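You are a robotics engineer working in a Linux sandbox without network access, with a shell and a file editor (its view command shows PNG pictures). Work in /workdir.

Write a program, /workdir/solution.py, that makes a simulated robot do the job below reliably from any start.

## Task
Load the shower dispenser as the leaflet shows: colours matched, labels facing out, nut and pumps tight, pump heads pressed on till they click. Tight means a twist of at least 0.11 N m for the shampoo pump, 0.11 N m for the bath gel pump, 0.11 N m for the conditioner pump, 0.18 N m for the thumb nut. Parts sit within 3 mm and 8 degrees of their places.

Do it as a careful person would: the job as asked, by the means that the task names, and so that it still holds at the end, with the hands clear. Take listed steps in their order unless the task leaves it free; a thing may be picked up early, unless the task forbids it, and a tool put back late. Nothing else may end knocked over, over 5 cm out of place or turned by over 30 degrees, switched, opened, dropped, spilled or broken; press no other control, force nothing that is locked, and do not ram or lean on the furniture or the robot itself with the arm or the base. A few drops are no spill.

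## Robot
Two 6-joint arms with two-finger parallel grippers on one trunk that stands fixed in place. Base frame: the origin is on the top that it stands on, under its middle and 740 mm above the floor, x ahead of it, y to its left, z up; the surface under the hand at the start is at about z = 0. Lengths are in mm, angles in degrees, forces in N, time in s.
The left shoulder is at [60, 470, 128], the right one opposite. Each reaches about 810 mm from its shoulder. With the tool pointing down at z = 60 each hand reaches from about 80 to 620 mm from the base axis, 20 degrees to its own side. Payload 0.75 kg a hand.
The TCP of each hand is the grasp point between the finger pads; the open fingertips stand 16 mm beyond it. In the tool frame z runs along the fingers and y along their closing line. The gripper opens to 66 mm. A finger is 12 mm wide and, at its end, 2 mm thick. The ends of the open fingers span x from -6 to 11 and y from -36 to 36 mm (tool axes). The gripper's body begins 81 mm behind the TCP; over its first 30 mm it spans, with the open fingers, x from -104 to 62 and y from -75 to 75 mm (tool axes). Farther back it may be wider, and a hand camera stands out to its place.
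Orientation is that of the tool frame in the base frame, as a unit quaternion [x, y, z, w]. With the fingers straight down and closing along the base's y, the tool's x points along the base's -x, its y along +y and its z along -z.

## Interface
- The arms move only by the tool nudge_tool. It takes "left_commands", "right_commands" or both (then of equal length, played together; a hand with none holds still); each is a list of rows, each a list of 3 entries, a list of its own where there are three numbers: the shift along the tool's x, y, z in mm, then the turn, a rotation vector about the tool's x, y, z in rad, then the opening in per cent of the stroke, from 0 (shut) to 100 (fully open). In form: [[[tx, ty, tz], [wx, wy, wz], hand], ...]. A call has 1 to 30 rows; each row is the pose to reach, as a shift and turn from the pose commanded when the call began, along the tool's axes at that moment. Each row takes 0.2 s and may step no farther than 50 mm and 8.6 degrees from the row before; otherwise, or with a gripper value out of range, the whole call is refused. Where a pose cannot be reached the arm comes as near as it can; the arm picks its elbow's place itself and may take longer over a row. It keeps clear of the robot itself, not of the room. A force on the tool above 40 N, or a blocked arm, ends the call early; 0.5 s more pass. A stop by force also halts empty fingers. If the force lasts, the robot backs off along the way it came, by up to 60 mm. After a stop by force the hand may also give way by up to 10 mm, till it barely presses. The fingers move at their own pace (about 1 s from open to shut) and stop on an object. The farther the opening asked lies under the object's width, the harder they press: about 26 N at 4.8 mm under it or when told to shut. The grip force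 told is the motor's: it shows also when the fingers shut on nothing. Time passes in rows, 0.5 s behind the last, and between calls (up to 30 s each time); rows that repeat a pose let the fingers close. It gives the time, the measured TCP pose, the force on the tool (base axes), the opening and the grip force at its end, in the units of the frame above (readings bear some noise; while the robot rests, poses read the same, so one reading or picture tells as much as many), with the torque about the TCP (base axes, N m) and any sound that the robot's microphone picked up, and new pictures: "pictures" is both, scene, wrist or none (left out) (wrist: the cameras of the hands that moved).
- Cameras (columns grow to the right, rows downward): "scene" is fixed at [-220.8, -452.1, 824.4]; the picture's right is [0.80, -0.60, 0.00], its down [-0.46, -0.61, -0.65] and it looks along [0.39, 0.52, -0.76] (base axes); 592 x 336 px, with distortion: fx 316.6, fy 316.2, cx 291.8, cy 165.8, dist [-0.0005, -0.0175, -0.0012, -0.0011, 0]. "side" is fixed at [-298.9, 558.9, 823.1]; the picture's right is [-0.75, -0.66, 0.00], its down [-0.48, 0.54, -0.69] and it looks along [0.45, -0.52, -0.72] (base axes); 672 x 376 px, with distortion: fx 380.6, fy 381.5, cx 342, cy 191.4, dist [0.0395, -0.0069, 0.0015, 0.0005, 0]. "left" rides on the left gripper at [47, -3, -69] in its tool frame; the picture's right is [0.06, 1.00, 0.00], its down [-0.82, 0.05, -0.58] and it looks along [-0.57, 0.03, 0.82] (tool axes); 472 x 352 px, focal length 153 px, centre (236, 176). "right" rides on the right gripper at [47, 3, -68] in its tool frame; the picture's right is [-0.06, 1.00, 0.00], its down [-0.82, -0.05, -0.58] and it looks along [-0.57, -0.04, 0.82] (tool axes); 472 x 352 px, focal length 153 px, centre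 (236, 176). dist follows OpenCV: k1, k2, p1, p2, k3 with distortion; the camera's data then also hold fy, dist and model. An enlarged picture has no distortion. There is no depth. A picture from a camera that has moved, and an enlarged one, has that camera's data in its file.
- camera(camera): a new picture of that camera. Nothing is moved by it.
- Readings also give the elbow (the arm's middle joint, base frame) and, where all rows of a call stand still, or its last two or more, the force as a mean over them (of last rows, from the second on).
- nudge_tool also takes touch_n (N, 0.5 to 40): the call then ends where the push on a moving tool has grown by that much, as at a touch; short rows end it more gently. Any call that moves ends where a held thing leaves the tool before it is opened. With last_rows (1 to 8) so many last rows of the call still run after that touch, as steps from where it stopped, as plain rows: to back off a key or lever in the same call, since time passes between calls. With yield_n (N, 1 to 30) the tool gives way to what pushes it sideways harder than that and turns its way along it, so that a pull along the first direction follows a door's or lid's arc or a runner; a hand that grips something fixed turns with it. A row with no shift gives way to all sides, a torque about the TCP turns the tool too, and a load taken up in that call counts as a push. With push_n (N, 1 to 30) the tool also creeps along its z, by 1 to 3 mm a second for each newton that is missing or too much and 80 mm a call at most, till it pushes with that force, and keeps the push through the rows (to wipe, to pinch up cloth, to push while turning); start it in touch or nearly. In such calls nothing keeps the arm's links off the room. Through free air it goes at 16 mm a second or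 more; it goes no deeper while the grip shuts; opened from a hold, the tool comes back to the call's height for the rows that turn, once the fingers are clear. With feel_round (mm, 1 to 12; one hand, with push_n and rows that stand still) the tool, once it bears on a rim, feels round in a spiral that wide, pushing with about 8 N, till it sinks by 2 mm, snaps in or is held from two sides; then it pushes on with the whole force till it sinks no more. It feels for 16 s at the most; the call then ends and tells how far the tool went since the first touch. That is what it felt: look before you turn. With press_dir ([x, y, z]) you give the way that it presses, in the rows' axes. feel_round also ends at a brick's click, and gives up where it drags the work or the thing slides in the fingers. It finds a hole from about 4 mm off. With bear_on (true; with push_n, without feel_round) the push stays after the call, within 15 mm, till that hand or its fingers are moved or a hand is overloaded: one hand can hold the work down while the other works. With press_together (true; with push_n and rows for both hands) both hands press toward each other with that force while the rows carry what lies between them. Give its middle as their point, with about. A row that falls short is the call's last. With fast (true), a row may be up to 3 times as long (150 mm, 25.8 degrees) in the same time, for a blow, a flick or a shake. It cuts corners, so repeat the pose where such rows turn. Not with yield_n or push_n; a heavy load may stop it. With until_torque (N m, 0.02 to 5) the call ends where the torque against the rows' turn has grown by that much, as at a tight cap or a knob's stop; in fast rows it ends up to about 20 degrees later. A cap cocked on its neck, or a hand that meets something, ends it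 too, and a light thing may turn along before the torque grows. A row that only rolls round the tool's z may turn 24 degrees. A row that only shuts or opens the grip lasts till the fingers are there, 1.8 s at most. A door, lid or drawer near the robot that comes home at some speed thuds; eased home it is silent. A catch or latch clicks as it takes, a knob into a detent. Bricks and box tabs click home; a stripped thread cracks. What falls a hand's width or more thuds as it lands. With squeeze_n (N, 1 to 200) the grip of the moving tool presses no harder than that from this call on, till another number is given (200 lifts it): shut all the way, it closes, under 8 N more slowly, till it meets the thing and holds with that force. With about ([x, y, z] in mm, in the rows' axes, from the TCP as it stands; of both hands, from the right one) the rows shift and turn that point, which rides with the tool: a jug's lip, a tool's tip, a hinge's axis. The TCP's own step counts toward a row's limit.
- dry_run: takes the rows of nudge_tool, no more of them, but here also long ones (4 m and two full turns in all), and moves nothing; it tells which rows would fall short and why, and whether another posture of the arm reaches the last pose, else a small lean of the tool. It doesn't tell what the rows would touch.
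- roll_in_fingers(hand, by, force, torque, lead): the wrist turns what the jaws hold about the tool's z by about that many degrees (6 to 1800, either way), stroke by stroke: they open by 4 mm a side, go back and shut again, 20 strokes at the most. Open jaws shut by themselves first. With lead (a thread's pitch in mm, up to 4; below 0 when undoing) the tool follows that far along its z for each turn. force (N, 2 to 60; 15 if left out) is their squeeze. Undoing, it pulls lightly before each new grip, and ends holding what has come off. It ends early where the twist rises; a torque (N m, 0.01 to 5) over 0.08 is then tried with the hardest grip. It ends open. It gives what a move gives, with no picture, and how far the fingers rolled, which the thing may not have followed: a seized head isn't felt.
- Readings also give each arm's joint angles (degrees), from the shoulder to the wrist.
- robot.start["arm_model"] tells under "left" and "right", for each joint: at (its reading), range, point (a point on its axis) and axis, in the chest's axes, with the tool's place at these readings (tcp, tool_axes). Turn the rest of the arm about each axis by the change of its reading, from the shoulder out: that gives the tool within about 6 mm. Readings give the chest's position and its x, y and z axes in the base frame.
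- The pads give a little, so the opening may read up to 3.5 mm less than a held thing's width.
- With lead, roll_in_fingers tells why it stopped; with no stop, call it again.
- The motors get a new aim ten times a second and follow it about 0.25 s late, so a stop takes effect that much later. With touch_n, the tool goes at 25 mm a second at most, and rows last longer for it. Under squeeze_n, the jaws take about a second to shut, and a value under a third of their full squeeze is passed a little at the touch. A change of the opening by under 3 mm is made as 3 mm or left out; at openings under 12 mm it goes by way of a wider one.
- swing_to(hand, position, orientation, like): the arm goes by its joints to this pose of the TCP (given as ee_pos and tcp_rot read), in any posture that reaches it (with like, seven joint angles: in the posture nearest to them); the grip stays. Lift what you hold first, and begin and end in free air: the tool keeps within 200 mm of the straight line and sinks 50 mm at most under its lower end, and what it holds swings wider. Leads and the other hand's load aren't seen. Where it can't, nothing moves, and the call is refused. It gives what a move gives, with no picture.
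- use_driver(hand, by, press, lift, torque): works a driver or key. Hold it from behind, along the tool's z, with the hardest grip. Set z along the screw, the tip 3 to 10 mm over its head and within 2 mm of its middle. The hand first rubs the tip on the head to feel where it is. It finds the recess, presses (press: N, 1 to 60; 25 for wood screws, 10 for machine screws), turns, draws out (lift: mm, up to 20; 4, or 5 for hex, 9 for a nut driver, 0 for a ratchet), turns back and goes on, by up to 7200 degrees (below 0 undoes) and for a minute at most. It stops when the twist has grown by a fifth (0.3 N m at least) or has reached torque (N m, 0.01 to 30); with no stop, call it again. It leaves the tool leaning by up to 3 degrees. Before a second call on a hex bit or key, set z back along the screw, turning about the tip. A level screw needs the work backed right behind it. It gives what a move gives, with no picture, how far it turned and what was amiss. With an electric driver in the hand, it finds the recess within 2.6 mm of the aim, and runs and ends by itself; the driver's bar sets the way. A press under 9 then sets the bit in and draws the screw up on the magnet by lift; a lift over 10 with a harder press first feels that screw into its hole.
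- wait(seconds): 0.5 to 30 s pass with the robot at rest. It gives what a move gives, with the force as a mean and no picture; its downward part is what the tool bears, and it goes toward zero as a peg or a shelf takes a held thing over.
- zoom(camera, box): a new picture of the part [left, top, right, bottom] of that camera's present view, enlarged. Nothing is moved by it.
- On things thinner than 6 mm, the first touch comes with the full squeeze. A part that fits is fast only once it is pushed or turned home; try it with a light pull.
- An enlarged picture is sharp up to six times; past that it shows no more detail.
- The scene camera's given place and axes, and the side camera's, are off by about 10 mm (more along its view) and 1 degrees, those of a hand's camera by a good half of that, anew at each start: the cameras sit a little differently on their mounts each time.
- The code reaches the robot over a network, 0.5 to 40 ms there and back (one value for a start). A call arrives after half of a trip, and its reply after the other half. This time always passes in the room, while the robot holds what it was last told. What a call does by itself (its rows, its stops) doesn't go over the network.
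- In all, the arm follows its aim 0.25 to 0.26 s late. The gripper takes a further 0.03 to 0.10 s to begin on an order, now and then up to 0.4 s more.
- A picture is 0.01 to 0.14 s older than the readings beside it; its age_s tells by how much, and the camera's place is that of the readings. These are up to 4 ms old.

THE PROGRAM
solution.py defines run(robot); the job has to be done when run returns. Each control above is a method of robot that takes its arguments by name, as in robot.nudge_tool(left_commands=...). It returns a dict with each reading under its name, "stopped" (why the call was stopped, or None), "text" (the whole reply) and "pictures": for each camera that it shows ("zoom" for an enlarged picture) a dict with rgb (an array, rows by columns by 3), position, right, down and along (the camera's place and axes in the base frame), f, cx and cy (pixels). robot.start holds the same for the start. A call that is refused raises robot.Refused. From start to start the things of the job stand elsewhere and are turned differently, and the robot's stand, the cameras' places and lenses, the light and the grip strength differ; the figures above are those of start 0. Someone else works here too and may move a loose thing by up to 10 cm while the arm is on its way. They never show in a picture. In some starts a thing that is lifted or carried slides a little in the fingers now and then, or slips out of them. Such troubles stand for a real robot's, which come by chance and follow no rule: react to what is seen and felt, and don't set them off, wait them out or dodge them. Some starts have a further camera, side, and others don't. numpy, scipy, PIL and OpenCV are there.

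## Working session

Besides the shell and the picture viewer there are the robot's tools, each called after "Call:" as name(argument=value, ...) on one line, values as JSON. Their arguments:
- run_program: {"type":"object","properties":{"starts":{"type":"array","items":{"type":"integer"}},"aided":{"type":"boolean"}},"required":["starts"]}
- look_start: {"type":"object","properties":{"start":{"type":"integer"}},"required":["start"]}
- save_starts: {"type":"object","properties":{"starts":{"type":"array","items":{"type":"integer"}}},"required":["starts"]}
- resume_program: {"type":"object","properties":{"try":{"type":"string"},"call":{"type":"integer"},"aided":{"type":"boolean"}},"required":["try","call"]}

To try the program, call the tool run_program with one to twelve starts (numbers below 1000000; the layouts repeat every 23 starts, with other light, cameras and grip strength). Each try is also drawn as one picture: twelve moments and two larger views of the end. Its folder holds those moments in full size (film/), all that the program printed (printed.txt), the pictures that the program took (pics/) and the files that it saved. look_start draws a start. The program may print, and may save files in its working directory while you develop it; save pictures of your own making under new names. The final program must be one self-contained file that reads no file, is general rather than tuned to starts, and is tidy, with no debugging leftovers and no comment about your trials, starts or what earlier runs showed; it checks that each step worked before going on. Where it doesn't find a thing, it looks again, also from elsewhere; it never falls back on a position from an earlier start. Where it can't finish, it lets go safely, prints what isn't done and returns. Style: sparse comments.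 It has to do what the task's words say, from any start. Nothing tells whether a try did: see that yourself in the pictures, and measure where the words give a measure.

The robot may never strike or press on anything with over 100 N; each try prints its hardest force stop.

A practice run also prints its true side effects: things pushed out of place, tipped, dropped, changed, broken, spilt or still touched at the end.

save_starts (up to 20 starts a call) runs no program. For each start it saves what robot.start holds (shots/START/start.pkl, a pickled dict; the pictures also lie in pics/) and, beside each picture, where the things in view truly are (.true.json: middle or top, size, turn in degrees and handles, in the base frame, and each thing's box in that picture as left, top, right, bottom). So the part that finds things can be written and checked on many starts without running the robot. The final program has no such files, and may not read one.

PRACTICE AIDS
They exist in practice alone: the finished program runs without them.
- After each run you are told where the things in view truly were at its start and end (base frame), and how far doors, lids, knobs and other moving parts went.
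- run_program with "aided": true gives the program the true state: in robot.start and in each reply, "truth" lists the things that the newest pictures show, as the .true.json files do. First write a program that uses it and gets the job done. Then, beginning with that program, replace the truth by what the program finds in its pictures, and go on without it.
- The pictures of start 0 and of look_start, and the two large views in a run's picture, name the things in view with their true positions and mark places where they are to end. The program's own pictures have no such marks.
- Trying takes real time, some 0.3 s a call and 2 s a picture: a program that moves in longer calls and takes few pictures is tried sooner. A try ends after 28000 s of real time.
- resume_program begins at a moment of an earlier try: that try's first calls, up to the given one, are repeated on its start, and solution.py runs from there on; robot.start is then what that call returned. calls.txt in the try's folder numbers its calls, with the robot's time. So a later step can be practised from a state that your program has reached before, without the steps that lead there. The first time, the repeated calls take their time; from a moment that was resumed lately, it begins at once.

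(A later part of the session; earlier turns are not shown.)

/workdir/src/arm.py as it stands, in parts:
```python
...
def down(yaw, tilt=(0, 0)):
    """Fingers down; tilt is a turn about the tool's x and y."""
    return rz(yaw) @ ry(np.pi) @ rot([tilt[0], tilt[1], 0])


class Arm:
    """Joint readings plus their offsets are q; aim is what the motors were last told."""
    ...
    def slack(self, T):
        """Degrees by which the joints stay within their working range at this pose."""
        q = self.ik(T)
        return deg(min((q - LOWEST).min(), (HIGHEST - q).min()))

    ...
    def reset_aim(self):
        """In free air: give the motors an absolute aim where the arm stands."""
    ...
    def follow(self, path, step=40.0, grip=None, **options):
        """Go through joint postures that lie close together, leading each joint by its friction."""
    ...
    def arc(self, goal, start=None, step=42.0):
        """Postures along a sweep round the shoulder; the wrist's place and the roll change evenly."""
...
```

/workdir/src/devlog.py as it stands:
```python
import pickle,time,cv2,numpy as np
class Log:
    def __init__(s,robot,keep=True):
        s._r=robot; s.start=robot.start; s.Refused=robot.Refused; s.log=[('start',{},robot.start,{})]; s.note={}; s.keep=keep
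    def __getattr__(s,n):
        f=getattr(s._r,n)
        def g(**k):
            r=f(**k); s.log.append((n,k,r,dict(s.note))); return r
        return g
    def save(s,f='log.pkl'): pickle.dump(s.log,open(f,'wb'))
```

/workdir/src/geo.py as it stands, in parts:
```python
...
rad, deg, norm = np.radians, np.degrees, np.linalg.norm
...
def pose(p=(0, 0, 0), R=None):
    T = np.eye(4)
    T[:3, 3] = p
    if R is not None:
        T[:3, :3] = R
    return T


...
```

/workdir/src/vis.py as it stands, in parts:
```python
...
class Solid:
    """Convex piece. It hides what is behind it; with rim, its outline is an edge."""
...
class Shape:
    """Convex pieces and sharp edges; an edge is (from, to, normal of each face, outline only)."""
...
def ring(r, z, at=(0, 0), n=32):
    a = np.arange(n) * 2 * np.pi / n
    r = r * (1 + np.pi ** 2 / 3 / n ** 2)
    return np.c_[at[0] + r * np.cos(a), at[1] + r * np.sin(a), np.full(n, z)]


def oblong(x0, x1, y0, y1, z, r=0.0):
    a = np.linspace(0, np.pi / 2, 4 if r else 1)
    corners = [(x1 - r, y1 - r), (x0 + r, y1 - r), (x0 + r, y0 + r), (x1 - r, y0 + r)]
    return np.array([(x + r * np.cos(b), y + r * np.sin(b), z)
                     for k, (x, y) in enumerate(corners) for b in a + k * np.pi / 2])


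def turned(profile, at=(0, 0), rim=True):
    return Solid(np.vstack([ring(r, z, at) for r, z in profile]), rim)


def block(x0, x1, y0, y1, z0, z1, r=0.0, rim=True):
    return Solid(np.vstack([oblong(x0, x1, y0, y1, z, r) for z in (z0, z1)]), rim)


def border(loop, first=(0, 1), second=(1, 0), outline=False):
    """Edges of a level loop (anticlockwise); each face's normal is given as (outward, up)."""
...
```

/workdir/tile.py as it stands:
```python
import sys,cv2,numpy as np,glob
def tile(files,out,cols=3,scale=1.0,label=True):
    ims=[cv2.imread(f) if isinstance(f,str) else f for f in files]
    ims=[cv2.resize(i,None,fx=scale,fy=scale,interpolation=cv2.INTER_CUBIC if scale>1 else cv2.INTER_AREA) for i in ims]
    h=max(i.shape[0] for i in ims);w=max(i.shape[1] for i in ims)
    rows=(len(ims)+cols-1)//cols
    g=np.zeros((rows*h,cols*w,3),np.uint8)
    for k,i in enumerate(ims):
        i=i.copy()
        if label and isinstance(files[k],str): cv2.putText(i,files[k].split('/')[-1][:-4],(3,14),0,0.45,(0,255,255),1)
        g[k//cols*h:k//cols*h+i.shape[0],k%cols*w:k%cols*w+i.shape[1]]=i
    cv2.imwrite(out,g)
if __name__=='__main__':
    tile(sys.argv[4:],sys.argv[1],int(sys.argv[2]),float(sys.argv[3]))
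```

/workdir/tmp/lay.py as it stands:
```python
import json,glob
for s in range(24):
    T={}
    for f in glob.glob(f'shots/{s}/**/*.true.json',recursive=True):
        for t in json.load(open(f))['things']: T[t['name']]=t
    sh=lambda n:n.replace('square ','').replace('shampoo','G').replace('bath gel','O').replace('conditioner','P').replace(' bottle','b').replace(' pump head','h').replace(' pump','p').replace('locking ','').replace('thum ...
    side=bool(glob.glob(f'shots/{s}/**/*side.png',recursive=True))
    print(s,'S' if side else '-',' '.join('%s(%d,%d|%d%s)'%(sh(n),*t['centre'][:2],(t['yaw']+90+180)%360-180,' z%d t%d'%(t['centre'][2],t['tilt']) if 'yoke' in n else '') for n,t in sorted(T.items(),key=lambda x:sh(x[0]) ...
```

```bash
cd /workdir; cat tmp/parts0.py; echo ------; cat tmp/base1.py; echo -----; cat tmp/pole.py; echo ----; cat tmp/fing1.py; echo ----; cat tmp/cal1.py
```

```text
import sys,pickle,json,glob; sys.path[:0]=['src','.','tmp']
from devvis import *
from tile import tile
np.set_printoptions(suppress=True,linewidth=200,precision=2)
def hole(r,z,at=(0,0),n=24): return border(ring(r,z,at,n),(0,1),(-1,0))
def bottle(d):
    h,r,e,s=d['h'],d['r'],d['e'],d['s']
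    lv=[(0,1),(1,0),(s-e,0),(s-e*.5,e*.134),(s-e*.134,e*.5),(s,e)]
    body=Solid(np.vstack([oblong(-h+i,h-i,-h+i,h-i,z,max(r-i,.5)) for z,i in lv]))
    neck=turned([(d['n'],s),(d['n'],125.3),(d['n']-.5,126)])
    c=[np.array([-h-.05,y,z]) for y,z in((-d['lw'],d['l0']),(d['lw'],d['l0']),(d['lw'],d['l1']),(-d['lw'],d['l1']))]
    E=[(a,b,[-1,0,0],[-1,0,0],False) for a,b in zip(c,c[1:]+c[:1])]
    return Shape([body,neck],hole(d['i'],126)+E)
def yoke(d):
    t=5; L=88; w=d['w']; r=d['r']; a=np.linspace(0,np.pi/2,5)
    loop=oblong(-w,w,-L,L,t,r); tab=np.array([[w,-d['t0'],t],[d['tx'],-d['t1'],t],[d['tx'],d['t1'],t],[w,d['t0'],t]])
    loop=np.vstack([loop,tab]); E=border(loop,outline=True)+border(loop-[0,0,t],(0,-1),(1,0),True)
    for at,r in[((0,y),d['hr']) for y in(-d['p'],0,d['p'])]+[((d['sx'],0),d['sr'])]:
        E+=border(ring(r,t,at,24),(0,1),(-1,0),True)
    return Shape([block(-w,w,-L,L,0,t,d['r'],False),Solid(np.vstack([tab,tab-[0,0,t]]),False)],E,True)
def nut(d):
    return Shape([turned([(d['r']-.4,d['z']),(d['r'],d['z']+.5),(d['r'],14.5),(d['r']-.4,15)]),turned([(d['hub'],0),(d['hub'],d['z'])])],hole(d['i'],15,n=16))
def pump(d):
    return Shape([turned([(d['r'],0),(d['r'],d['z']-d['c']),(d['r']-d['c'],d['z'])]),turned([(d['s'],d['z']),(d['s'],d['top']-.5),(d['s']-.5,d['top'])])])
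def head(d):
    x=-d['len']; w=d['w']
    sp=Solid([[xx,y,z] for xx,ww,z0,z1 in((-10,d['w0'],d['z0'],d['z1']),(x,w,d['z2'],d['z3'])) for y,z in((-ww,z0+1),(-ww+1,z0),(ww-1,z0),(ww,z0+1),(ww,z1-1),(ww-1,z1),(-ww+1,z1),(-ww,z1-1))])
    return Shape([turned([(d['r'],d['z']),(d['r'],21-d['c']),(d['r']-d['c'],21)]),turned([(d['hub'],0),(d['hub'],d['z'])]),sp])
P=dict(bottle=dict(h=21,r=3,e=3,s=108,n=11.7,i=9.3,lw=17,l0=38,l1=90),yoke=dict(w=22,r=7,t0=18,t1=11,tx=62,hr=13,p=60,sx=52,sr=3.5),nut=dict(r=13.3,z=5,hub=8,i=3.2),pump=dict(r=15.3,z=16,c=1,s=3.6,top=34),head=dict(r=12.3,z=14,c=1.5,hub=10,len=33.5,w=3.7,w0=4,z0=13,z1=19.5,z2=12,z3=18))
M=dict(bottle=bottle,yoke=yoke,nut=nut,pump=pump,head=head)
def tint(n): return 'green' if 'shampoo' in n else 'orange' if 'bath' in n else 'pink' if 'cond' in n else 'black' if 'yoke' in n else 'brass'
def truthpose(t):
    k=t['name'].split()[-1]; R=rz(rad(t['yaw']+90)); c=np.array(t['centre'],float)
    off=dict(bottle=[0,0,-63],yoke=[-20,0,-2.5],nut=[0,0,-7.5],pump=[0,0,35],head=[10.5,0,-10.5])[k]
    return pose(c+R@off,R)
def table_of(rgb):
    c=np.log(np.asarray(rgb,float)+4); a,b=c[...,0]-c[...,1],c[...,1]-c[...,2]; ok=(abs(a-.07)<.13)&(abs(b-.19)<.13)&(c.max(2)>4.3)
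    return (np.median(a[ok]),np.median(b[ok]),np.exp(np.median(c.max(2)[ok]))) if ok.sum()>500 else (.07,.19,135)
if __name__=='__main__':
    kind=sys.argv[1]; views=[]
    for run in('009_start22','009_start4','009_start0','010_start0'):
        L=pickle.load(open(f'runs/{run}/log.pkl','rb')); tr={t['name']:t for t in L[0][2]['truth']}; last=None
        for i,(n,k,r,note) in enumerate(L):
            if n=='camera': last=r['pictures'][k['camera']]
            name=note.get('name',''); name='conditioner pump' if name=='pump' else name
            if n=='zoom' and name.endswith(kind) and k['camera'] in('left','right'):
                pic=Picture(r['pictures']['zoom'],table_of(last['rgb'])); T=truthpose(tr[name]); piv=T[:3,3]+[0,0,90 if kind=='bottle' else 8]
                A=lever(piv-pic.eye); cov=A@spread(5,5,2,2.5)@A.T+spread(1,1,8 if kind=='yoke' else .1,.1)
                t=Thing(M[kind](P[kind]),T,tint(name)); f=fit([t],[pic],cov,piv,rough=True); f2=fit([t.at(f.move@T)],[pic],spread(3,3,2,2),width=3)
                print(run,i,'%.2f %d'%(f2.share,f2.count),f.x[:3],deg(f.x[3:]))
                if f2.count>40: views.append([[pic],f2.move@f.move@T,tint(name),spread(4,4,1.5,2),f2.share])
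    good=[v for v in views if v[4]>float(sys.argv[2])]
    d=shape_fit(M[kind],P[kind],good,[k for k in P[kind] if k not in sys.argv[3:]],iters=7)
    print(d); tile([draw(v[0][0],[Thing(M[kind](d),v[1],v[2])],scale=1) for v in good[::1+(len(good)-1)//9]],'tmp/a.png',3)
------
import sys,pickle,time; sys.path[:0]=['src','.']
from devvis import *
from tile import tile
def make(d):
    S=[Solid(np.vstack([oblong(d['pf'],d['pb'],-d['pl'],d['pl'],z,1.0) for z in(0,d['pt'])])),turned([(d['pr'],d['pt']),(d['pr'],d['pz'])],(d['px'],0)),turned([(d['sr'],d['pz']),(d['sr'],d['stz']-.6),(d['sr']-.6,d['stz'])],(d['px'],0))]
    E=border(ring(d['pr'],d['pz'],(d['px'],0)))+border(oblong(-d['bw'],d['bw'],-d['bl'],d['bl'],d['H'],5))
    w=d['pi']
    def wall(x0,x1,y0,y1,g): return Solid(np.vstack([oblong(x0,x1,y0,y1,d['pt']),oblong(x0,x1,y0,y1,d['H']-d['ch']),oblong(x0+g[0],x1-g[1],y0+g[2],y1-g[3],d['H'])]),False)
    c=d['ph']-w;p=d['pit']
    S+=[wall(-d['bw'],-w,-d['bl']+3,d['bl']-3,(0,c,0,0)),wall(w,d['bw'],-d['bl']+3,d['bl']-3,(c,0,0,0)),wall(-d['bw']+3,d['bw']-3,-d['bl'],-p-w,(0,0,0,c)),wall(-d['bw']+3,d['bw']-3,p+w,d['bl'],(0,0,c,0)),wall(-d['bw'],d['bw'],w,p-w,(0,0,c,c)),wall(-d['bw'],d['bw'],w-p,-w,(0,0,c,c))]
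    for y in(-p,0,p):
        E+=border(oblong(-d['ph'],d['ph'],y-d['ph'],y+d['ph'],d['H'],2),(0,1),(-.8,.6))+border(oblong(-w,w,y-w,y+w,d['H']-d['ch'],1.5),(-.8,.6),(-1,0))
    for x in(d['sf'],d['sb']):
        for y in(-100,100): S.append(turned([(d['scr'],d['pt']),(d['scr'],d['sz'])],(x,y)))
    return Shape(S,E)
P0=dict(pl=110,pf=-34,pb=70,pt=5,sf=-24,sb=60,sz=7,scr=4,pit=60,ph=23.5,pi=21.7,ch=2.5,H=32,px=52,pz=111.4,stz=128,pr=9,sr=3,bw=28,bl=88)
if __name__=='__main__':
    sh=make(P0); out=[];res=[]
    for s,B in((0,(164,52)),(1,(172,-40)),(9,(170,5))):
        L=pickle.load(open(f'runs/008_start{s}/log.pkl','rb')); last=None; n=0
        for name,k,r,note in L:
            if 'left_ee_pos' in r: last=r
            if name=='zoom' and k['box'][0]!=156:
                pic=Picture(r['pictures']['zoom']); T=pose([*B,0]); t0=time.time()
                cov=spread(6,4,0.5,4); piv=np.array([B[0]+15,B[1],20.])
                A=lever(piv-pic.eye); cov=cov+A@spread(5,5,2.5 if k['camera'] in('left','right') else .7,2 if k['camera'] in('left','right') else .7)@A.T
                f=fit([Thing(sh,T,'metal')],[pic],cov,piv,rough=True)
                print(s,k['camera'],n,'%.2f %d %.2fs'%(f.share,f.count,time.time()-t0),f.x[:3].round(1),deg(f.x[3:]).round(1)); n+=1
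                res.append((s,k['camera'],r['pictures']['zoom'],f.move@T,f.share,last))
                if s==0 and n<=12: out.append(draw(pic,[Thing(sh,f.move@T)],scale=1.4))
    tile(out,'tmp/a.png',3); pickle.dump(res,open('tmp/base1.pkl','wb'))
-----
import sys,pickle; sys.path[:0]=['src','.','tmp']
from devvis import *
from tile import tile
np.set_printoptions(suppress=True,linewidth=200,precision=1)
st=pickle.load(open('shots/0/start.pkl','rb')); A,B=Picture(st['pictures']['scene']),Picture(st['pictures']['side'])
def tri(a,b):
    M=np.zeros((3,3));v=np.zeros(3)
    for p,u in((A,a),(B,b)):
        d=p.ray(np.array(u)/1.3); d/=norm(d); P=np.eye(3)-np.outer(d,d); M+=P; v+=P@p.eye
    return np.linalg.solve(M,v)
print(tri((160,88),(684,70)),tri((333,275),(516,285)),tri((325,258),(522,268)))
def rack(d):
    return Shape([block(-d['w'],d['w'],-d['l'],d['l'],d['z0'],d['z1'],1),block(-d['fw'],d['fw'],-d['fl'],d['fl'],0,d['ft'],1)]+[block(-d['pw'],d['pw'],s*d['py']-d['pt'],s*d['py']+d['pt'],d['ft'],d['z0']) for s in(1,-1)],border(oblong(-d['w'],d['w'],-d['l'],d['l'],d['z1']))+border(oblong(-d['fw'],d['fw'],-d['fl'],d['fl'],d['ft'])))
d=dict(w=20,l=88,z0=95,z1=114,fw=28,fl=100,ft=5,pw=18,py=83,pt=5)
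from parts0 import table_of,pump,P
views=[]
for run in('009_start22','009_start4','009_start0','010_start0'):
    L=pickle.load(open(f'runs/{run}/log.pkl','rb')); c=[t for t in L[0][2]['truth'] if t['name']=='conditioner pump'][0]['centre']
    for i,(n,k,r,note) in enumerate(L):
        if n=='zoom' and ((note.get('name')=='conditioner pump' and k['camera']!='right') or (note.get('name')=='pump' and i in(52,62,67,72))):
            pic=Picture(r['pictures']['zoom'],table_of(r['pictures']['zoom']['rgb'])); T=pose([c[0],c[1],0]); piv=T[:3,3]+[0,0,80]; Al=lever(piv-pic.eye)
            t=Thing(rack(d),T,'wood'); f=fit([t],[pic],Al@spread(6,6,1,1)@Al.T,piv,rough=True); print(run,i,f.share,f.x[:3]); views.append([[pic],f.move@T,'wood',spread(4,4,1,1)])
d=shape_fit(rack,d,views,[k for k in d if k!='z1'],iters=10)
tile([draw(v[0][0],[Thing(rack(d),v[1],v[2])],scale=.8) for v in views[-6:]],'tmp/a.png',3)
----
import sys,pickle; sys.path[:0]=['src','.','tmp']
from devvis import *
from tile import tile
import kin
from scipy.optimize import least_squares
np.set_printoptions(suppress=True,linewidth=200,precision=2)
from cal1 import MOUNT,res
def fingers(d,w):
    E=[];S=[]
    for s in(1,-1):
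        y=w/2+d['g0']; z=-14
        a=[np.array([x,s*(y+t),16.]) for x,t in((d['x1'],0),(d['x1'],d['tt']),(d['x0'],d['tt']),(d['x0'],0))]
        b=[np.array([x,s*(y+t),z]) for x,t in((d['bx1'],d['g1']),(d['ox1'],d['bt']),(d['ox0'],d['bt']),(d['bx0'],d['g1']))]
        S.append(Solid(np.array(a+b),False))
        E+=[(a[1],b[1],[1,0,.3],[0,s,.3],True),(a[0],a[1],[1,0,.3],[0,0,1],True),(a[0],a[3],[0,-s,0],[0,0,1],True),(a[3],b[3],[0,-s,0],[-1,0,.3],True),(a[0],b[0],[0,-s,0],[1,0,.3],True)]
    return Shape(S,E)
F0=dict(g0=0,tt=1.5,x1=6,x0=-6,bx1=16,bx0=-16,ox1=16,ox0=-16,g1=1.2,bt=13)
def data():
    D={}
    for s in(0,1,9):
        L=pickle.load(open(f'runs/008_start{s}/log.pkl','rb'))
        for i,(n,k,r,note) in enumerate(L):
            if n=='zoom' and k['box'][0]==156:
                h=k['camera']; w=L[i-2][2][h+'_opening']
                if w>10:
                    pics=[Picture(r['pictures']['zoom']),Picture(L[i-1][2]['pictures'][h])]
                    for p in pics: p.T=MOUNT[h]
                    D.setdefault((s,h),[]).append((w,pics))
    return D
if __name__=='__main__':
    D=data(); out=[]
    for key,V in D.items():
        for w,pics in V[:3]:
            t=Thing(fingers(F0,w),np.eye(4),'black'); f=fit([t],pics[:1],spread(3,5,.5,.5),pivot=[0,0,10.],rough=True)
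            print(key,w,f.share,f.x[:3],deg(f.x[3:]))
            if key[0]==0: out.append(draw(pics[0],[t.at(f.move)],scale=1.1))
    tile(out,'tmp/a.png',3)
----
import sys,pickle,time; sys.path[:0]=['src','.','tmp']
from devvis import *
import kin
from scipy.optimize import least_squares
np.set_printoptions(suppress=True,linewidth=200,precision=2)
res=pickle.load(open('tmp/base2.pkl','rb'))
MOUNT={}
for h in('left','right'):
    X=[inv(kin.reading(r[5],h))@Picture(r[2]).T for r in res if r[1]==h]
    MOUNT[h]=pose(np.median([x[:3,3] for x in X],0),Rotation.from_matrix([x[:3,:3] for x in X]).mean().as_matrix()); print(MOUNT[h].round(4).tolist())
def grav(h,q):
    T,ax,pt=kin.chain(h,q); g=np.array([0,0,-9.81e-3])
    ms=[(1,0.8,(pt[1]+pt[2])/2+0.2*(pt[2]-pt[1])),(2,0.7,(pt[2]+pt[3])/2),(4,0.15,pt[3]+T[:3,2]*40),(5,0.7,pt[3]+T[:3,2]*100)]
    return np.array([sum(np.cross(c-pt[j],m*g)@ax[j] for k,m,c in ms if k>=j) for j in range(6)])
blocks=dict(off=(6,rad(2)),cam=(6,None),sag=(6,rad(1)),back=(6,rad(1)),base=(6,None),link=(3,3),scale=(1,.01),gain=(6,.02))
def solve(s,use,show=False):
    data=[]
    for r in res:
        if r[0]==s and r[1] in MOUNT and r[4]>0.84:
            pic=Picture(r[2]); h=r[1]; q=kin.ik(h,pic.T@inv(MOUNT[h])); data.append((h,q,inv(pic.T)@r[3],grav(h,q)))
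    def unpack(x):
        out={};i=3
        for h in MOUNT:
            for k,(n,sd) in blocks.items():
                out[h,k]=x[i:i+n] if k in use else np.zeros(n); i+=n if k in use else 0
        return out
    def f(x,raw=False):
        B=pose([x[0],x[1],0],rz(x[2])); p=unpack(x); r=[]
        for h,q,CB,g in data:
            qq=q*(1+p[h,'gain'])+p[h,'off']+p[h,'sag']*g+p[h,'back']*np.tanh(g/0.05)
            T,ax,pt=kin.chain(h,qq); T=shifted(T,p[h,'link'][0]*(pt[2]-pt[1])/300+p[h,'link'][1]*(pt[3]-pt[2])/300)
            C=motion(p[h,'base'],kin.SH[h])@T@MOUNT[h]@motion(p[h,'cam'],np.zeros(3))
            CB=CB.copy(); CB[:3,3]*=1+p['left','scale'][0]
            e=gap(C@CB@pose([20,0,40]),B@pose([20,0,40])); r.append(np.r_[e[:3],deg(e[3:])])
        r=np.array(r)
        if raw: return r
        return np.r_[(r/[.5,.5,.5,.15,.15,.1]).ravel(),np.concatenate([p[h,k]/(blocks[k][1] or np.r_[[4]*3,[rad(.7)]*3]) for h in MOUNT for k in use])]
    n=3+2*sum(blocks[k][0] for k in use)
    sol=least_squares(f,np.r_[170,0,0,np.zeros(n-3)],loss='soft_l1',x_scale='jac'); r=f(sol.x,True); L=np.array([d[0]=='left' for d in data])
    print(s,use,'L',r[L].std(0),'R',r[~L].std(0),sol.x[:2],deg(sol.x[2]).round(2))
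    if show:
        for (h,k),v in unpack(sol.x).items():
            if k in use: print('   ',h,k,np.r_[v[:3],deg(v[3:])] if k in('cam','base') else v*100 if k in('scale','gain') else v if k=='link' else deg(v))
    return r,data
if __name__=='__main__':
  for s in(0,1,9):
    solve(s,['off','cam']); solve(s,['off','cam','sag'],True); solve(s,['off','cam','sag','back']); solve(s,['off','cam','sag','base']); solve(s,['off','cam','sag','gain']); solve(s,['off','cam','sag','back','base','link','scale'],True)
```

```bash
cd /workdir; python3 tmp/lay.py; python3 tmp/pole.py | head -1; cat exp/e5.py; cat tile.py; cat tmp/zooms.py; cat shots/0/pics/000_scene.true.json | head -c 2500
```

```text
0 S Gb(197,319|-16) Ob(268,210|-4) Pb(291,431|-15) yoke(20,231|28 z3 t0) Gh(29,-199|-32) Oh(-16,-275|-39) Ph(137,-191|-20) Pp(220,-220|0) leaflet(464,78|2) nut(153,-97|-14)
1 S Gb(191,221|-19) Ob(259,119|-9) Pb(303,280|-15) yoke(53,175|-5 z17 t9) Gh(136,-288|19) Oh(138,-361|33) Ph(-4,-159|-27) Pp(220,-320|0) nut(27,-285|30)
2 S Gb(246,212|16) Ob(287,-3|24) Pb(166,327|-10) yoke(5,183|-9 z13 t14) Gh(9,-192|-6) Oh(91,-352|-2) Ph(-10,-108|2) Pp(220,-320|0) nut(-4,-245|30)
3 S Gb(152,173|-29) Ob(226,123|-8) Pb(163,255|24) yoke(50,251|6 z16 t8) Gh(76,-323|-3) Oh(149,-317|-5) Ph(149,-263|-1) Pp(220,-320|0) nut(69,-159|-12)
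4 S Gb(302,197|-5) Ob(179,120|8) Pb(215,323|-4) yoke(63,221|26 z17 t0) Gh(91,-293|21) Oh(5,-343|29) Ph(125,-193|-28) Pp(220,-320|0) leaflet(457,-84|15) nut(60,-104|27)
5 S Gb(285,351|40) Ob(190,245|15) Pb(199,399|43) yoke(62,183|2 z3 t0) Gh(135,-214|30) Oh(45,-199|22) Ph(90,-84|32) Pp(220,-220|0) leaflet(429,-74|17) nut(11,-143|-17)
6 S Gb(132,347|33) Ob(188,240|-26) Pb(311,335|1) yoke(25,191|27 z3 t0) Gh(147,-191|18) Oh(133,-278|-9) Ph(130,-97|-26) Pp(220,-220|0) leaflet(475,59|9) nut(-4,-151|-32)
7 S Gb(182,196|18) Ob(111,126|2) Pb(262,213|9) yoke(-6,184|-4 z11 t12) Gh(38,-187|-5) Oh(12,-285|-5) Ph(46,-235|-7) Pp(220,-320|0) nut(4,-117|-2)
8 S Gb(328,130|21) Ob(190,172|1) Pb(140,246|40) yoke(36,170|-2 z17 t9) Gh(96,-314|-32) Oh(22,-308|-10) Ph(29,-160|-21) Pp(220,-320|0) leaflet(470,-109|0) nut(-1,-255|15)
9 S Gb(244,281|-14) Ob(271,191|-8) Pb(176,387|33) yoke(106,265|1 z13 t14) Gh(74,-260|7) Oh(-27,-329|1) Ph(23,-151|9) Pp(220,-270|0) leaflet(429,1|-5) nut(23,-94|22)
10 S Gb(98,-320|-154) Ob(-29,-128|165) Pb(-5,-273|-146) yoke(231,-340|172 z17 t0) Gh(246,96|172) Oh(167,251|178) Ph(204,152|174) Pp(80,220|-180) nut(318,40|-144)
11 S Gb(320,107|24) Ob(354,-1|25) Pb(197,278|35) yoke(77,168|-2 z16 t9) Gh(-9,-255|38) Oh(90,-319|30) Ph(158,-274|1) Pp(220,-320|0) nut(-3,-98|-24)
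12 S Gb(171,228|4) Ob(212,142|-21) Pb(317,335|11) yoke(50,246|15 z18 t11) Gh(31,-299|-37) Oh(146,-304|-15) Ph(99,-225|-4) Pp(220,-320|0) nut(5,-165|-10)
13 S Gb(236,226|-11) Ob(172,128|19) Pb(190,344|-26) yoke(55,218|8 z17 t0) Gh(17,-329|-13) Oh(127,-295|-36) Ph(118,-186|-32) Pp(220,-320|0) leaflet(468,75|20) nut(52,-86|16)
14 S Gb(160,238|-10) Ob(214,164|-23) Pb(70,331|1) yoke(60,182|-1 z17 t0) Gh(10,-322|-28) Oh(90,-350|-4) Ph(-1,-120|-12) Pp(220,-320|0) leaflet(433,-107|15) nut(80,-158|29)
15 S Gb(221,209|16) Ob(169,136|-9) Pb(100,309|37) yoke(78,170|1 z16 t9) Gh(133,-301|-1) Oh(13,-285|12) Ph(-4,-233|-4) Pp(220,-320|0) nut(149,-201|25)
16 S Gb(204,233|-10) Ob(239,117|-18) Pb(276,273|-7) yoke(104,207|-2 z13 t14) Gh(41,-196|11) Oh(25,-291|22) Ph(65,-109|-29) Pp(220,-320|0) leaflet(441,0|-11) nut(153,-202|24)
17 S Gb(166,202|1) Ob(189,120|-37) Pb(147,305|35) yoke(7,172|11 z13 t15) Gh(15,-218|-30) Oh(111,-337|-25) Ph(151,-233|0) Pp(220,-320|0) leaflet(478,47|16) nut(30,-100|-32)
18 S Gb(235,226|-17) Ob(225,156|6) Pb(142,316|-18) yoke(134,179|1 z3 t0) Gh(2,-303|2) Oh(95,-325|17) Ph(134,-251|0) Pp(220,-320|0) leaflet(418,-155|10) nut(25,-207|26)
19 S Gb(296,248|21) Ob(262,148|-26) Pb(168,234|16) yoke(-20,211|0 z3 t0) Gh(103,-335|2) Oh(-3,-253|4) Ph(111,-236|-4) Pp(220,-320|0) leaflet(511,-126|5) nut(82,-149|-24)
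20 S Gb(294,165|1) Ob(208,141|-33) Pb(167,325|-33) yoke(108,167|-3 z11 t12) Gh(-8,-273|-6) Oh(65,-293|-20) Ph(68,-212|-23) Pp(220,-320|0) nut(33,-141|4)
21 S Gb(140,301|8) Ob(267,227|21) Pb(250,345|-23) yoke(13,192|19 z3 t0) Gh(43,-209|6) Oh(-18,-152|13) Ph(108,-111|-1) Pp(220,-220|0) leaflet(469,159|3) nut(79,-46|-30)
22 S Gb(149,283|13) Ob(201,202|-13) Pb(252,396|4) yoke(17,247|19 z19 t23) Gh(66,-126|36) Oh(86,-352|6) Ph(66,-220|22) Pp(220,-270|0) leaflet(443,12|-19) nut(159,-148|-13)
23 S Gb(197,318|-16) Ob(268,210|-4) Pb(291,431|-15) yoke(20,231|28 z3 t0) Gh(28,-199|-32) Oh(-16,-275|-39) Ph(137,-191|-20) Pp(220,-220|0) leaflet(464,78|2) nut(153,-98|-14)
[-167.2   15.4  571. ] [-2.9 -5.3 58.6] [-12.4   1.5 123.2]
import sys; sys.path.insert(0,'/workdir/src')
from arm import *
from devlog import Log
np.set_printoptions(suppress=True,linewidth=200,precision=2,floatmode='fixed',sign=' ')
def run(robot):
    robot=Log(robot); rng=np.random.default_rng(3)
    truth={t['name']:t for t in robot.start['truth']}
    L,R=Arm(robot,'left'),Arm(robot,'right')
    def zoomat(a,pts):
        p=robot.camera(camera=a.name)['pictures'][a.name]; uv=Picture(p).project(pts)
        lo,hi=np.clip(uv.min(0),0,[440,320]),np.clip(uv.max(0),30,[472,352])
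        return robot.zoom(camera=a.name,box=[*lo.tolist(),*hi.tolist()])
    def box(c,r,z0,z1): return np.array([[c[0]+x,c[1]+y,z] for x in(-r,r) for y in(-r,r) for z in(z0,z1)])
    try:
        for a in L,R:
            a.reset_aim(); a.follow(a.arc(pose([230,a.side*300,290],down(0))))
        # the right hand seen from the left camera
        L.follow(L.arc(pose([210,90,300],rx(rad(-62))@down(np.pi/2)@rz(np.pi))))
        R.follow(R.arc(pose([210,-170,200],down(0))))
        for yaw in(0,45,90,135,180,-45):
            T=pose([210,-170,200],down(rad(yaw)))
            R.follow(R.arc(T)); robot.note=dict(name='hand',T=R.T); zoomat(L,box([210,-170],115,175,420))
            for c in('scene','side'):
                uv=Picture(robot.start['pictures'][c]).project(box([210,-170],105,175,380)); robot.zoom(camera=c,box=[*np.maximum(uv.min(0),0).tolist(),*np.minimum(uv.max(0),330 if 0 else [592,336]).tolist()])
        L.follow(L.arc(pose([230,300,290],down(0))))
        # pumps
        c=np.array(truth['conditioner pump']['centre'],float); robot.note=dict(name='pump')
        for yaw,tilt,d in((0,0,(47,0,190)),(90,0,(0,47,190)),(0,0,(0,0,185)),(90,0,(-40,-20,185)),(0,-30,(-50,0,170)),(0,-45,(-70,-30,130)),(30,-45,(-70,-50,120))):
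            T=pose(np.r_[c[:2],0]+d,down(rad(yaw),(0,rad(tilt))))
            if R.slack(T)<0: print('skip',yaw,tilt); continue
            R.follow(R.arc(T)); zoomat(R,box(c,25,100,150)); zoomat(R,box(c,100,0,150))
        R.move(shifted(R.T,[0,0,100])); R.follow(R.arc(pose([230,-300,290],down(0))))
        # fine positioning
        for a in L,R:
            for i in range(8):
                T=pose([rng.uniform(150,220),a.side*rng.uniform(-30,120),rng.uniform(200,230)],down(rng.uniform(-1.5,1.5)+(np.pi/2 if a is R else -np.pi/2)*.5))
                if a.slack(T)<0: continue
                a.follow(a.arc(T)); print(a.name,'q',deg(a.q).round(0),'arrive',a.miss(T)[:3],deg(a.strain()))
                for dz in(25,12,6,3,3):
                    T=shifted(T,[0,0,-dz]); out=[]
                    for k in range(8):
                        a.correct(T,scale=(0.4,1.0,1.0),rows=1+(dz//8 if k==0 else 0)); e=a.miss(T); out.append('%.1f/%.1f/%.1f'%(norm(e[:2]),e[2],deg(norm(e[3:]))))
                        if norm(e[:2])<0.4 and abs(e[2])<1: break
                    print('  ',dz,' '.join(out))
            a.follow(a.arc(pose([230,a.side*300,290],down(0))))
        # pressing on the table
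        a=R
        for p in((300,-400),(200,-450)):
            a.follow(a.arc(pose([*p,290],down(0))),grip=0); a.move(pose([*p,35],down(0))); a.settle(pose([*p,35],down(0)))
            for k in list(range(1,24))+list(range(22,0,-3)):
                T=pose([*p,35-2*k],down(0)); q=a.ik(T); a.send([q-a.sag(q)]*3); r=a.reply
                J=a.jacobian(a.q); print(k,a.T[:3,3],'F',np.array(r['right_mean force']),'strain',deg(a.strain()),'tau',J.T@np.r_[np.array(r['right_mean force'])/1000,r['right_torque']],r['stopped'])
                if a.lost: break
            a.move(pose([*p,290],down(0))); a.reset_aim()
    finally: robot.save()
import sys,cv2,numpy as np,glob
def tile(files,out,cols=3,scale=1.0,label=True):
    ims=[cv2.imread(f) if isinstance(f,str) else f for f in files]
    ims=[cv2.resize(i,None,fx=scale,fy=scale,interpolation=cv2.INTER_CUBIC if scale>1 else cv2.INTER_AREA) for i in ims]
    h=max(i.shape[0] for i in ims);w=max(i.shape[1] for i in ims)
    rows=(len(ims)+cols-1)//cols
    g=np.zeros((rows*h,cols*w,3),np.uint8)
    for k,i in enumerate(ims):
        i=i.copy()
        if label and isinstance(files[k],str): cv2.putText(i,files[k].split('/')[-1][:-4],(3,14),0,0.45,(0,255,255),1)
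        g[k//cols*h:k//cols*h+i.shape[0],k%cols*w:k%cols*w+i.shape[1]]=i
    cv2.imwrite(out,g)
if __name__=='__main__':
    tile(sys.argv[4:],sys.argv[1],int(sys.argv[2]),float(sys.argv[3]))
import sys,pickle; sys.path[:0]=['src','.']
import numpy as np,cv2
from tile import tile
pat,cams,cols,scale=sys.argv[1],sys.argv[2].split(','),int(sys.argv[3]),float(sys.argv[4]); out=[]
for d in sys.argv[5:]:
    L=pickle.load(open(d+'/log.pkl','rb'))
    for i,(n,k,r,note) in enumerate(L):
        if n=='zoom' and k['camera'] in cams and any(note.get('name','').endswith(p) for p in pat.split(',')):
            im=np.ascontiguousarray(np.clip(r['pictures']['zoom']['rgb'][...,::-1]*1.25,0,255).astype(np.uint8)); cv2.putText(im,d[-2:]+':%d'%i,(3,14),0,0.5,(0,255,255),1); out.append(im)
tile(out,'tmp/a.png',cols,scale)
{"time_s": 0.0, "things": [{"name": "square shampoo bottle", "centre": [197.0, 319.0, 63.0], "size": [42.0, 42.0, 126.0], "yaw": -106.0, "tilt": 0, "foot_top_z": [0.0, 126.0], "box": [243, 103, 259, 136]}, {"name": "square bath gel bottle", "centre": [268.0, 210.0, 63.0], "size": [42.0, 42.0, 126.0], "yaw": -94.0, "tilt": 0, "foot_top_z": [0.0, 126.0], "box": [277, 110, 294, 144]}, {"name": "square conditioner bottle", "centre": [291.0, 431.0, 63.0], "size": [42.0, 42.0, 126.0], "yaw": -105.0, "tilt": 0, "foot_top_z": [0.0, 126.0], "box": [248, 78, 264, 109]}, {"name": "locking yoke", "centre": [20.0, 231.0, 3.0], "size": [176.0, 84.0, 5.0], "yaw": -62.0, "tilt": 0, "foot_top_z": [0.0, 5.0], "box": [194, 157, 245, 180]}, {"name": "thumb nut", "centre": [153.0, -97.0, 8.0], "size": [27.0, 27.0, 15.0], "yaw": -104.0, "tilt": 0, "foot_top_z": [0.0, 15.0], "box": [312, 208, 322, 218]}, {"name": "shampoo pump", "centre": [220.0, -282.0, 79.0], "size": [31.0, 31.0, 138.0], "yaw":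 -90.0, "tilt": 0, "foot_top_z": [10.0, 148.0], "box": [379, 219, 397, 247]}, {"name": "bath gel pump", "centre": [220.0, -158.0, 79.0], "size": [31.0, 31.0, 138.0], "yaw": -90.0, "tilt": 0, "foot_top_z": [10.0, 148.0], "box": [347, 186, 360, 215]}, {"name": "conditioner pump", "centre": [220.0, -220.0, 79.0], "size": [31.0, 31.0, 138.0], "yaw": -90.0, "tilt": 0, "foot_top_z": [10.0, 148.0], "box": [363, 202, 378, 231]}, {"name": "shampoo pump head", "centre": [29.0, -199.0, 11.0], "size": [25.0, 46.0, 21.0], "yaw": -122.0, "tilt": 0, "foot_top_z": [0.0, 21.0], "box": [298, 257, 316, 268]}, {"name": "bath gel pump head", "centre": [-16.0, -275.0, 11.0], "size": [25.0, 46.0, 21.0], "yaw": -129.0, "tilt": 0, "foot_top_z": [0.0, 21.0], "box": [303, 291, 322, 303]}, {"name": "conditioner pump head", "centre": [137.0, -191.0, 11.0], "size": [25.0, 46.0, 21.0], "yaw": -110.0, "tilt": 0, "foot_top_z": [0.0, 21.0], "box": [327, 232, 343, 243]}, {"name": "leaflet", "centre": [464.0, 78.0, 133.0], "size": [420.0, 193.0, 265.0], "yaw": -88.0, "tilt": 0, "foot_top_z": [0.0, 265.0], "box": [293, 41, 434, 185]}]}Traceback (most recent call last):
  File "/workdir/tmp/pole.py", line 23, in <module>
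    d=shape_fit(rack,d,views,[k for k in d if k!='z1'],iters=10)
  File "/workdir/src/devvis.py", line 39, in shape_fit
    if verbose: print(it,{k:params[k] for k in free},flush=True)
                ~~~~~^^^^^^^^^^^^^^^^^^^^^^^^^^^^^^^^^^^^^^^^^^^
BrokenPipeError: [Errno 32] Broken pipe
Exception ignored on flushing sys.stdout:
BrokenPipeError: [Errno 32] Broken pipe
```

```bash
cd /workdir; python3 -c "
import cv2,numpy as np
a=[cv2.imread(f'start0/pics/000_{n}.png') for n in('scene','side')]
print([x.shape for x in a])
w=max(x.shape[1] for x in a)
cv2.imwrite('tmp/a.png',np.vstack([cv2.copyMakeBorder(x,0,0,0,w-x.shape[1],0) for x in a]))
"
```

```text
[(336, 592, 3), (376, 672, 3)]
```

View /workdir/tmp/a.png

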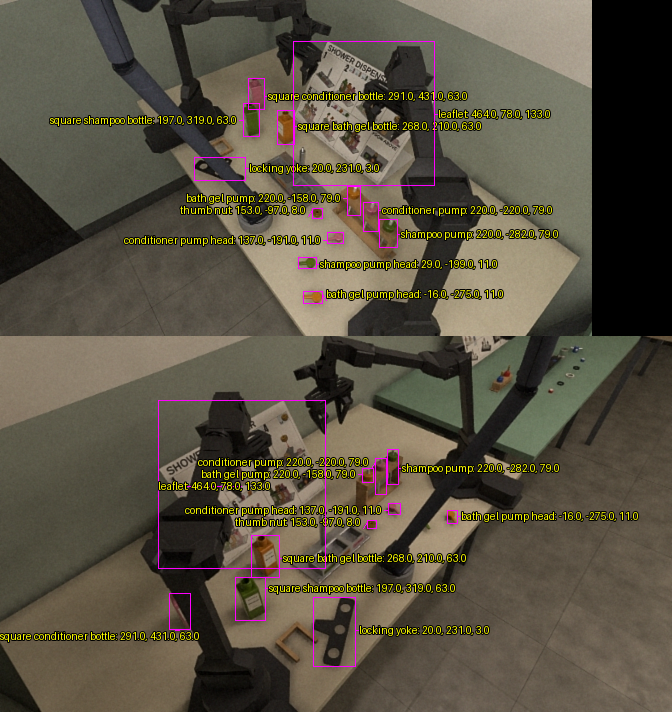

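```bash
cd /workdir; cat > src/shapes.py <<'EOF'
from vis import *


# ---------------------------------------------------------------- the parts

PITCH, FLOOR, SHOULDER, NECK, STUD_X, STUD_TOP, RACK_TOP = 60.0, 5.8, 106.1, 126.0, 52.2, 126.0, 114.0


def hole(r, z, at=(0, 0), outline=False):
    return border(ring(r, z, at, 24), (0, 1), (-1, 0), outline)


def base_shape():
    """Origin under the middle pocket; the post stands at +x."""
    wide, long, top, rim, bore, low = 28.4, 88.3, 31.8, 23.2, 21.8, 29.3
    solids = [block(-33, 70, -109.5, 109.5, 0, FLOOR, 1), turned([(8.9, FLOOR), (8.9, 110)], (STUD_X, 0)),
              turned([(2.6, 110), (2.6, STUD_TOP - 0.6), (2.0, STUD_TOP)], (STUD_X, 0))]
    solids += [turned([(3.8, FLOOR), (3.8, 8)], (x, y)) for x in (-23.6, 60.5) for y in (-100, 100)]
    walls = [(bore, wide, 3 - long, long - 3), (3 - wide, wide - 3, PITCH + bore, long), (-wide, wide, bore, PITCH - bore)]
    for s in 1, -1:
        for box, bevel in zip(walls, (rim - bore) * np.array([[1, 0, 0, 0], [0, 0, 1, 0], [0, 0, 1, -1]])):
            solids.append(Solid(np.vstack([oblong(*box, FLOOR), oblong(*box, low), oblong(*(box + bevel), top)]) * [s, s, 1], False))
    edges = border(ring(8.9, 110, (STUD_X, 0))) + border(oblong(-wide, wide, -long, long, top, 5))
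    for y in -PITCH, 0, PITCH:
        edges += border(oblong(-rim, rim, y - rim, y + rim, top, 2), (0, 1), (-0.8, 0.6))
        edges += border(oblong(-bore, bore, y - bore, y + bore, low, 1.5), (-0.8, 0.6), (-1, 0))
    return Shape(solids, edges)


def bottle_shape():
    """The label is on the -x face."""
    levels = [(0, 1), (1, 0), (SHOULDER - 5.3, 0), (SHOULDER - 2.65, 0.7), (SHOULDER - 0.7, 2.65), (SHOULDER, 5.3)]
    body = Solid(np.vstack([oblong(i - 21, 21 - i, i - 21, 21 - i, z, max(4.1 - i, 0.5)) for z, i in levels]))
    label = [np.array([-21.05, y, z]) for y, z in ((-16.3, 38.7), (16.3, 38.7), (16.3, 92.3), (-16.3, 92.3))]
    return Shape([body, turned([(11.7, SHOULDER), (11.7, NECK - 0.7), (11.2, NECK)])],
                 hole(8.9, NECK) + [(a, b, [-1, 0, 0], [-1, 0, 0], False) for a, b in zip(label, label[1:] + label[:1])])


def yoke_shape():
    """Origin under the middle hole; the tab points to +x."""
    tab = np.array([[20, -20, 5], [64, -11.9, 5], [64, 11.9, 5], [20, 20, 5]])
    loop = np.vstack([oblong(-20, 20, -88, 88, 5, 7.8), tab])
    edges = border(loop, outline=True) + border(loop - [0, 0, 5], (0, -1), (1, 0), True)
    for at, r in [((0, y), 12.85) for y in (-PITCH, 0, PITCH)] + [((STUD_X, 0), 3.8)]:
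        edges += hole(r, 5, at, True)
    return Shape([block(-20, 20, -88, 88, 0, 5, 7.8, False), Solid(np.vstack([tab, tab - [0, 0, 5]]), False)], edges, True)


def head_shape():
    """The spout points to -x."""
    section = [(-3.7, 14.2), (-2.7, 13.2), (2.7, 13.2), (3.7, 14.2), (3.7, 19), (2.7, 20), (-2.7, 20), (-3.7, 19)]
    return Shape([turned([(12.6, 13.9), (12.6, 19.1), (10.7, 21)]), turned([(9.4, 0), (9.4, 13.9)]),
                  Solid([(x, y, z) for x in (-10, -34) for y, z in section])])


def finger_shape(opening):
    """Both fingers, in the tool frame."""
    solids, edges = [], []
    for s in 1, -1:
        tip, knuckle, root = ([np.array([2.4 + x, s * (opening / 2 + y), z]) for x, y in ((a, near), (b, far), (-b, far), (-a, near))]
                              for a, b, near, far, z in ((5.06, 5.06, 0, 1.5, 16), (16, 11.2, 3.07, 14.6, -14), (27, 20, 3.07, 22, -42)))
        solids += [Solid(tip + knuckle, False), Solid(knuckle + root + [p - [0, 0, 28] for p in root], False)]
        inner, outer, front = [0, -s, 0], [0, s, 0.3], [1, 0, 0.3]
        edges += [(tip[1], knuckle[1], front, outer, True), (tip[0], tip[1], front, [0, 0, 1], True),
                  (tip[0], tip[3], inner, [0, 0, 1], True), (tip[3], knuckle[3], inner, [-1, 0, 0.3], True),
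                  (tip[0], knuckle[0], inner, front, True)]
    return Shape(solids, edges)


BASE, BOTTLE, YOKE, HEAD = base_shape(), bottle_shape(), yoke_shape(), head_shape()
NUT = Shape([turned([(12.8, 5), (13.2, 5.5), (13.2, 14.5), (12.8, 15)]), turned([(7, 0), (7, 5)])], hole(3.35, 15))
PUMP = Shape([turned([(15.2, 0), (15.2, 16.15), (14, 17.35)]), turned([(3.9, 17.35), (3.9, 33.5), (3.4, 34)])])
RACK = Shape([block(-21.4, 21.4, -89, 89, 96, RACK_TOP, 1), block(-26, 26, -104, 104, 0, 3, 1)]
             + [block(-19.6, 19.6, y - 3.6, y + 3.6, 3, 96) for y in (-85.5, 85.5)],
             border(oblong(-21.4, 21.4, -89, 89, RACK_TOP)) + border(oblong(-26, 26, -104, 104, 3)))
HAND_BODY = [block(-20, 20, -72, 72, -92, -70), block(-32, 22, -30, 30, -200, -92),
             block(-110, -30, -22, 22, -145, -95), block(40, 62, -8, 8, -86, -63)]
STAND = Shape([turned([(48, 0), (48, 25), (25, 60), (25, 110)]), Solid(np.vstack([ring(26, 90), ring(30, 600, (-177, 0))]))]
              + [turned(p, (60, y)) for y in (-470, 470) for p in ([(100, 0), (100, 8)], [(62, 0), (62, 165)])])
EOF
cat > exp/e6.py <<'EOF'
import sys; sys.path.insert(0,'/workdir/src')
from arm import *
from devlog import Log
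def run(robot):
    robot=Log(robot)
    L,R=Arm(robot,'left'),Arm(robot,'right')
    try:
        for a in L,R:
            a.reset_aim(); a.follow(a.arc(pose([290,a.side*450,320],down(0))))
        for a in L,R:
            for x,y,psi,tilt in ((280,330,0,0),(270,130,0,0),(150,70,0,0),(40,160,0,0),(80,300,0,0)):
                p=np.array([x,a.side*y,320.]); d=p-a.shoulder
                T=pose(p,down(np.arctan2(d[1],d[0])+rad(psi),(0,rad(tilt)))); print(a.name,a.slack(T))
                a.follow(a.arc(T)); robot.note=dict(name='look')
                robot.camera(camera=a.name)
                for box in([0,0,236,176],[236,0,472,176]): robot.zoom(camera=a.name,box=box)
                robot.note=dict(name='fingers')
                if x==270 or x==80: robot.zoom(camera=a.name,box=[156,100,316,220])
            a.follow(a.arc(pose([290,a.side*450,320],down(0))))
    finally: robot.save()
EOF
cp exp/e6.py solution.py
python3 - <<'EOF'
import sys,pickle; sys.path[:0]=['src']
from shapes import *
L=pickle.load(open('runs/010_start0/log.pkl','rb'))
for n,k,r,note in L[:60]:
    if n=='zoom': z=r['pictures']['zoom']; print(np.round(k['box'],1),z['rgb'].shape,round(z['f'],1))
EOF
```

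```text
[150.3  66.4 316.1 241.5] (352, 472, 3) 306.7
[302.2  84.1 451.  238.5] (335, 592, 3) 683.2
[320.7  27.8 441.4 157.3] (378, 672, 3) 1119.0
[150.5  66.8 316.2 241.9] (352, 472, 3) 306.7
[302.2  84.1 451.  238.5] (335, 592, 3) 683.2
[320.7  27.8 441.4 157.3] (378, 672, 3) 1119.0
[150.2  67.  315.9 242.1] (352, 472, 3) 306.7
[302.2  84.1 451.  238.5] (335, 592, 3) 683.2
[320.7  27.8 441.4 157.3] (378, 672, 3) 1119.0
[150.4  67.2 316.  242.4] (352, 472, 3) 306.5
[302.2  84.1 451.  238.5] (335, 592, 3) 683.2
[320.7  27.8 441.4 157.3] (378, 672, 3) 1119.0
[150.4  67.5 315.9 242.6] (352, 472, 3) 306.7
[302.2  84.1 451.  238.5] (335, 592, 3) 683.2
[320.7  27.8 441.4 157.3] (378, 672, 3) 1119.0
[150.9  68.1 316.2 243.3] (352, 472, 3) 306.5
[302.2  84.1 451.  238.5] (335, 592, 3) 683.2
[320.7  27.8 441.4 157.3] (378, 672, 3) 1119.0
[175.2   0.4 275.9 114.2] (352, 472, 3) 471.9
[  0.    0.  472.  198.5] (352, 472, 3) 152.6
[176.8   3.8 280.4 118.5] (352, 472, 3) 468.2
[  0.    0.  472.  203.2] (352, 472, 3) 152.6
[193.2  94.1 271.3 173.9] (352, 472, 3) 673.0
[  0.    0.  472.  231.3] (352, 472, 3) 152.6
[147.6 121.3 225.7 195.4] (352, 472, 3) 724.8
[  0.    0.  365.3 243.5] (352, 472, 3) 197.1
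```

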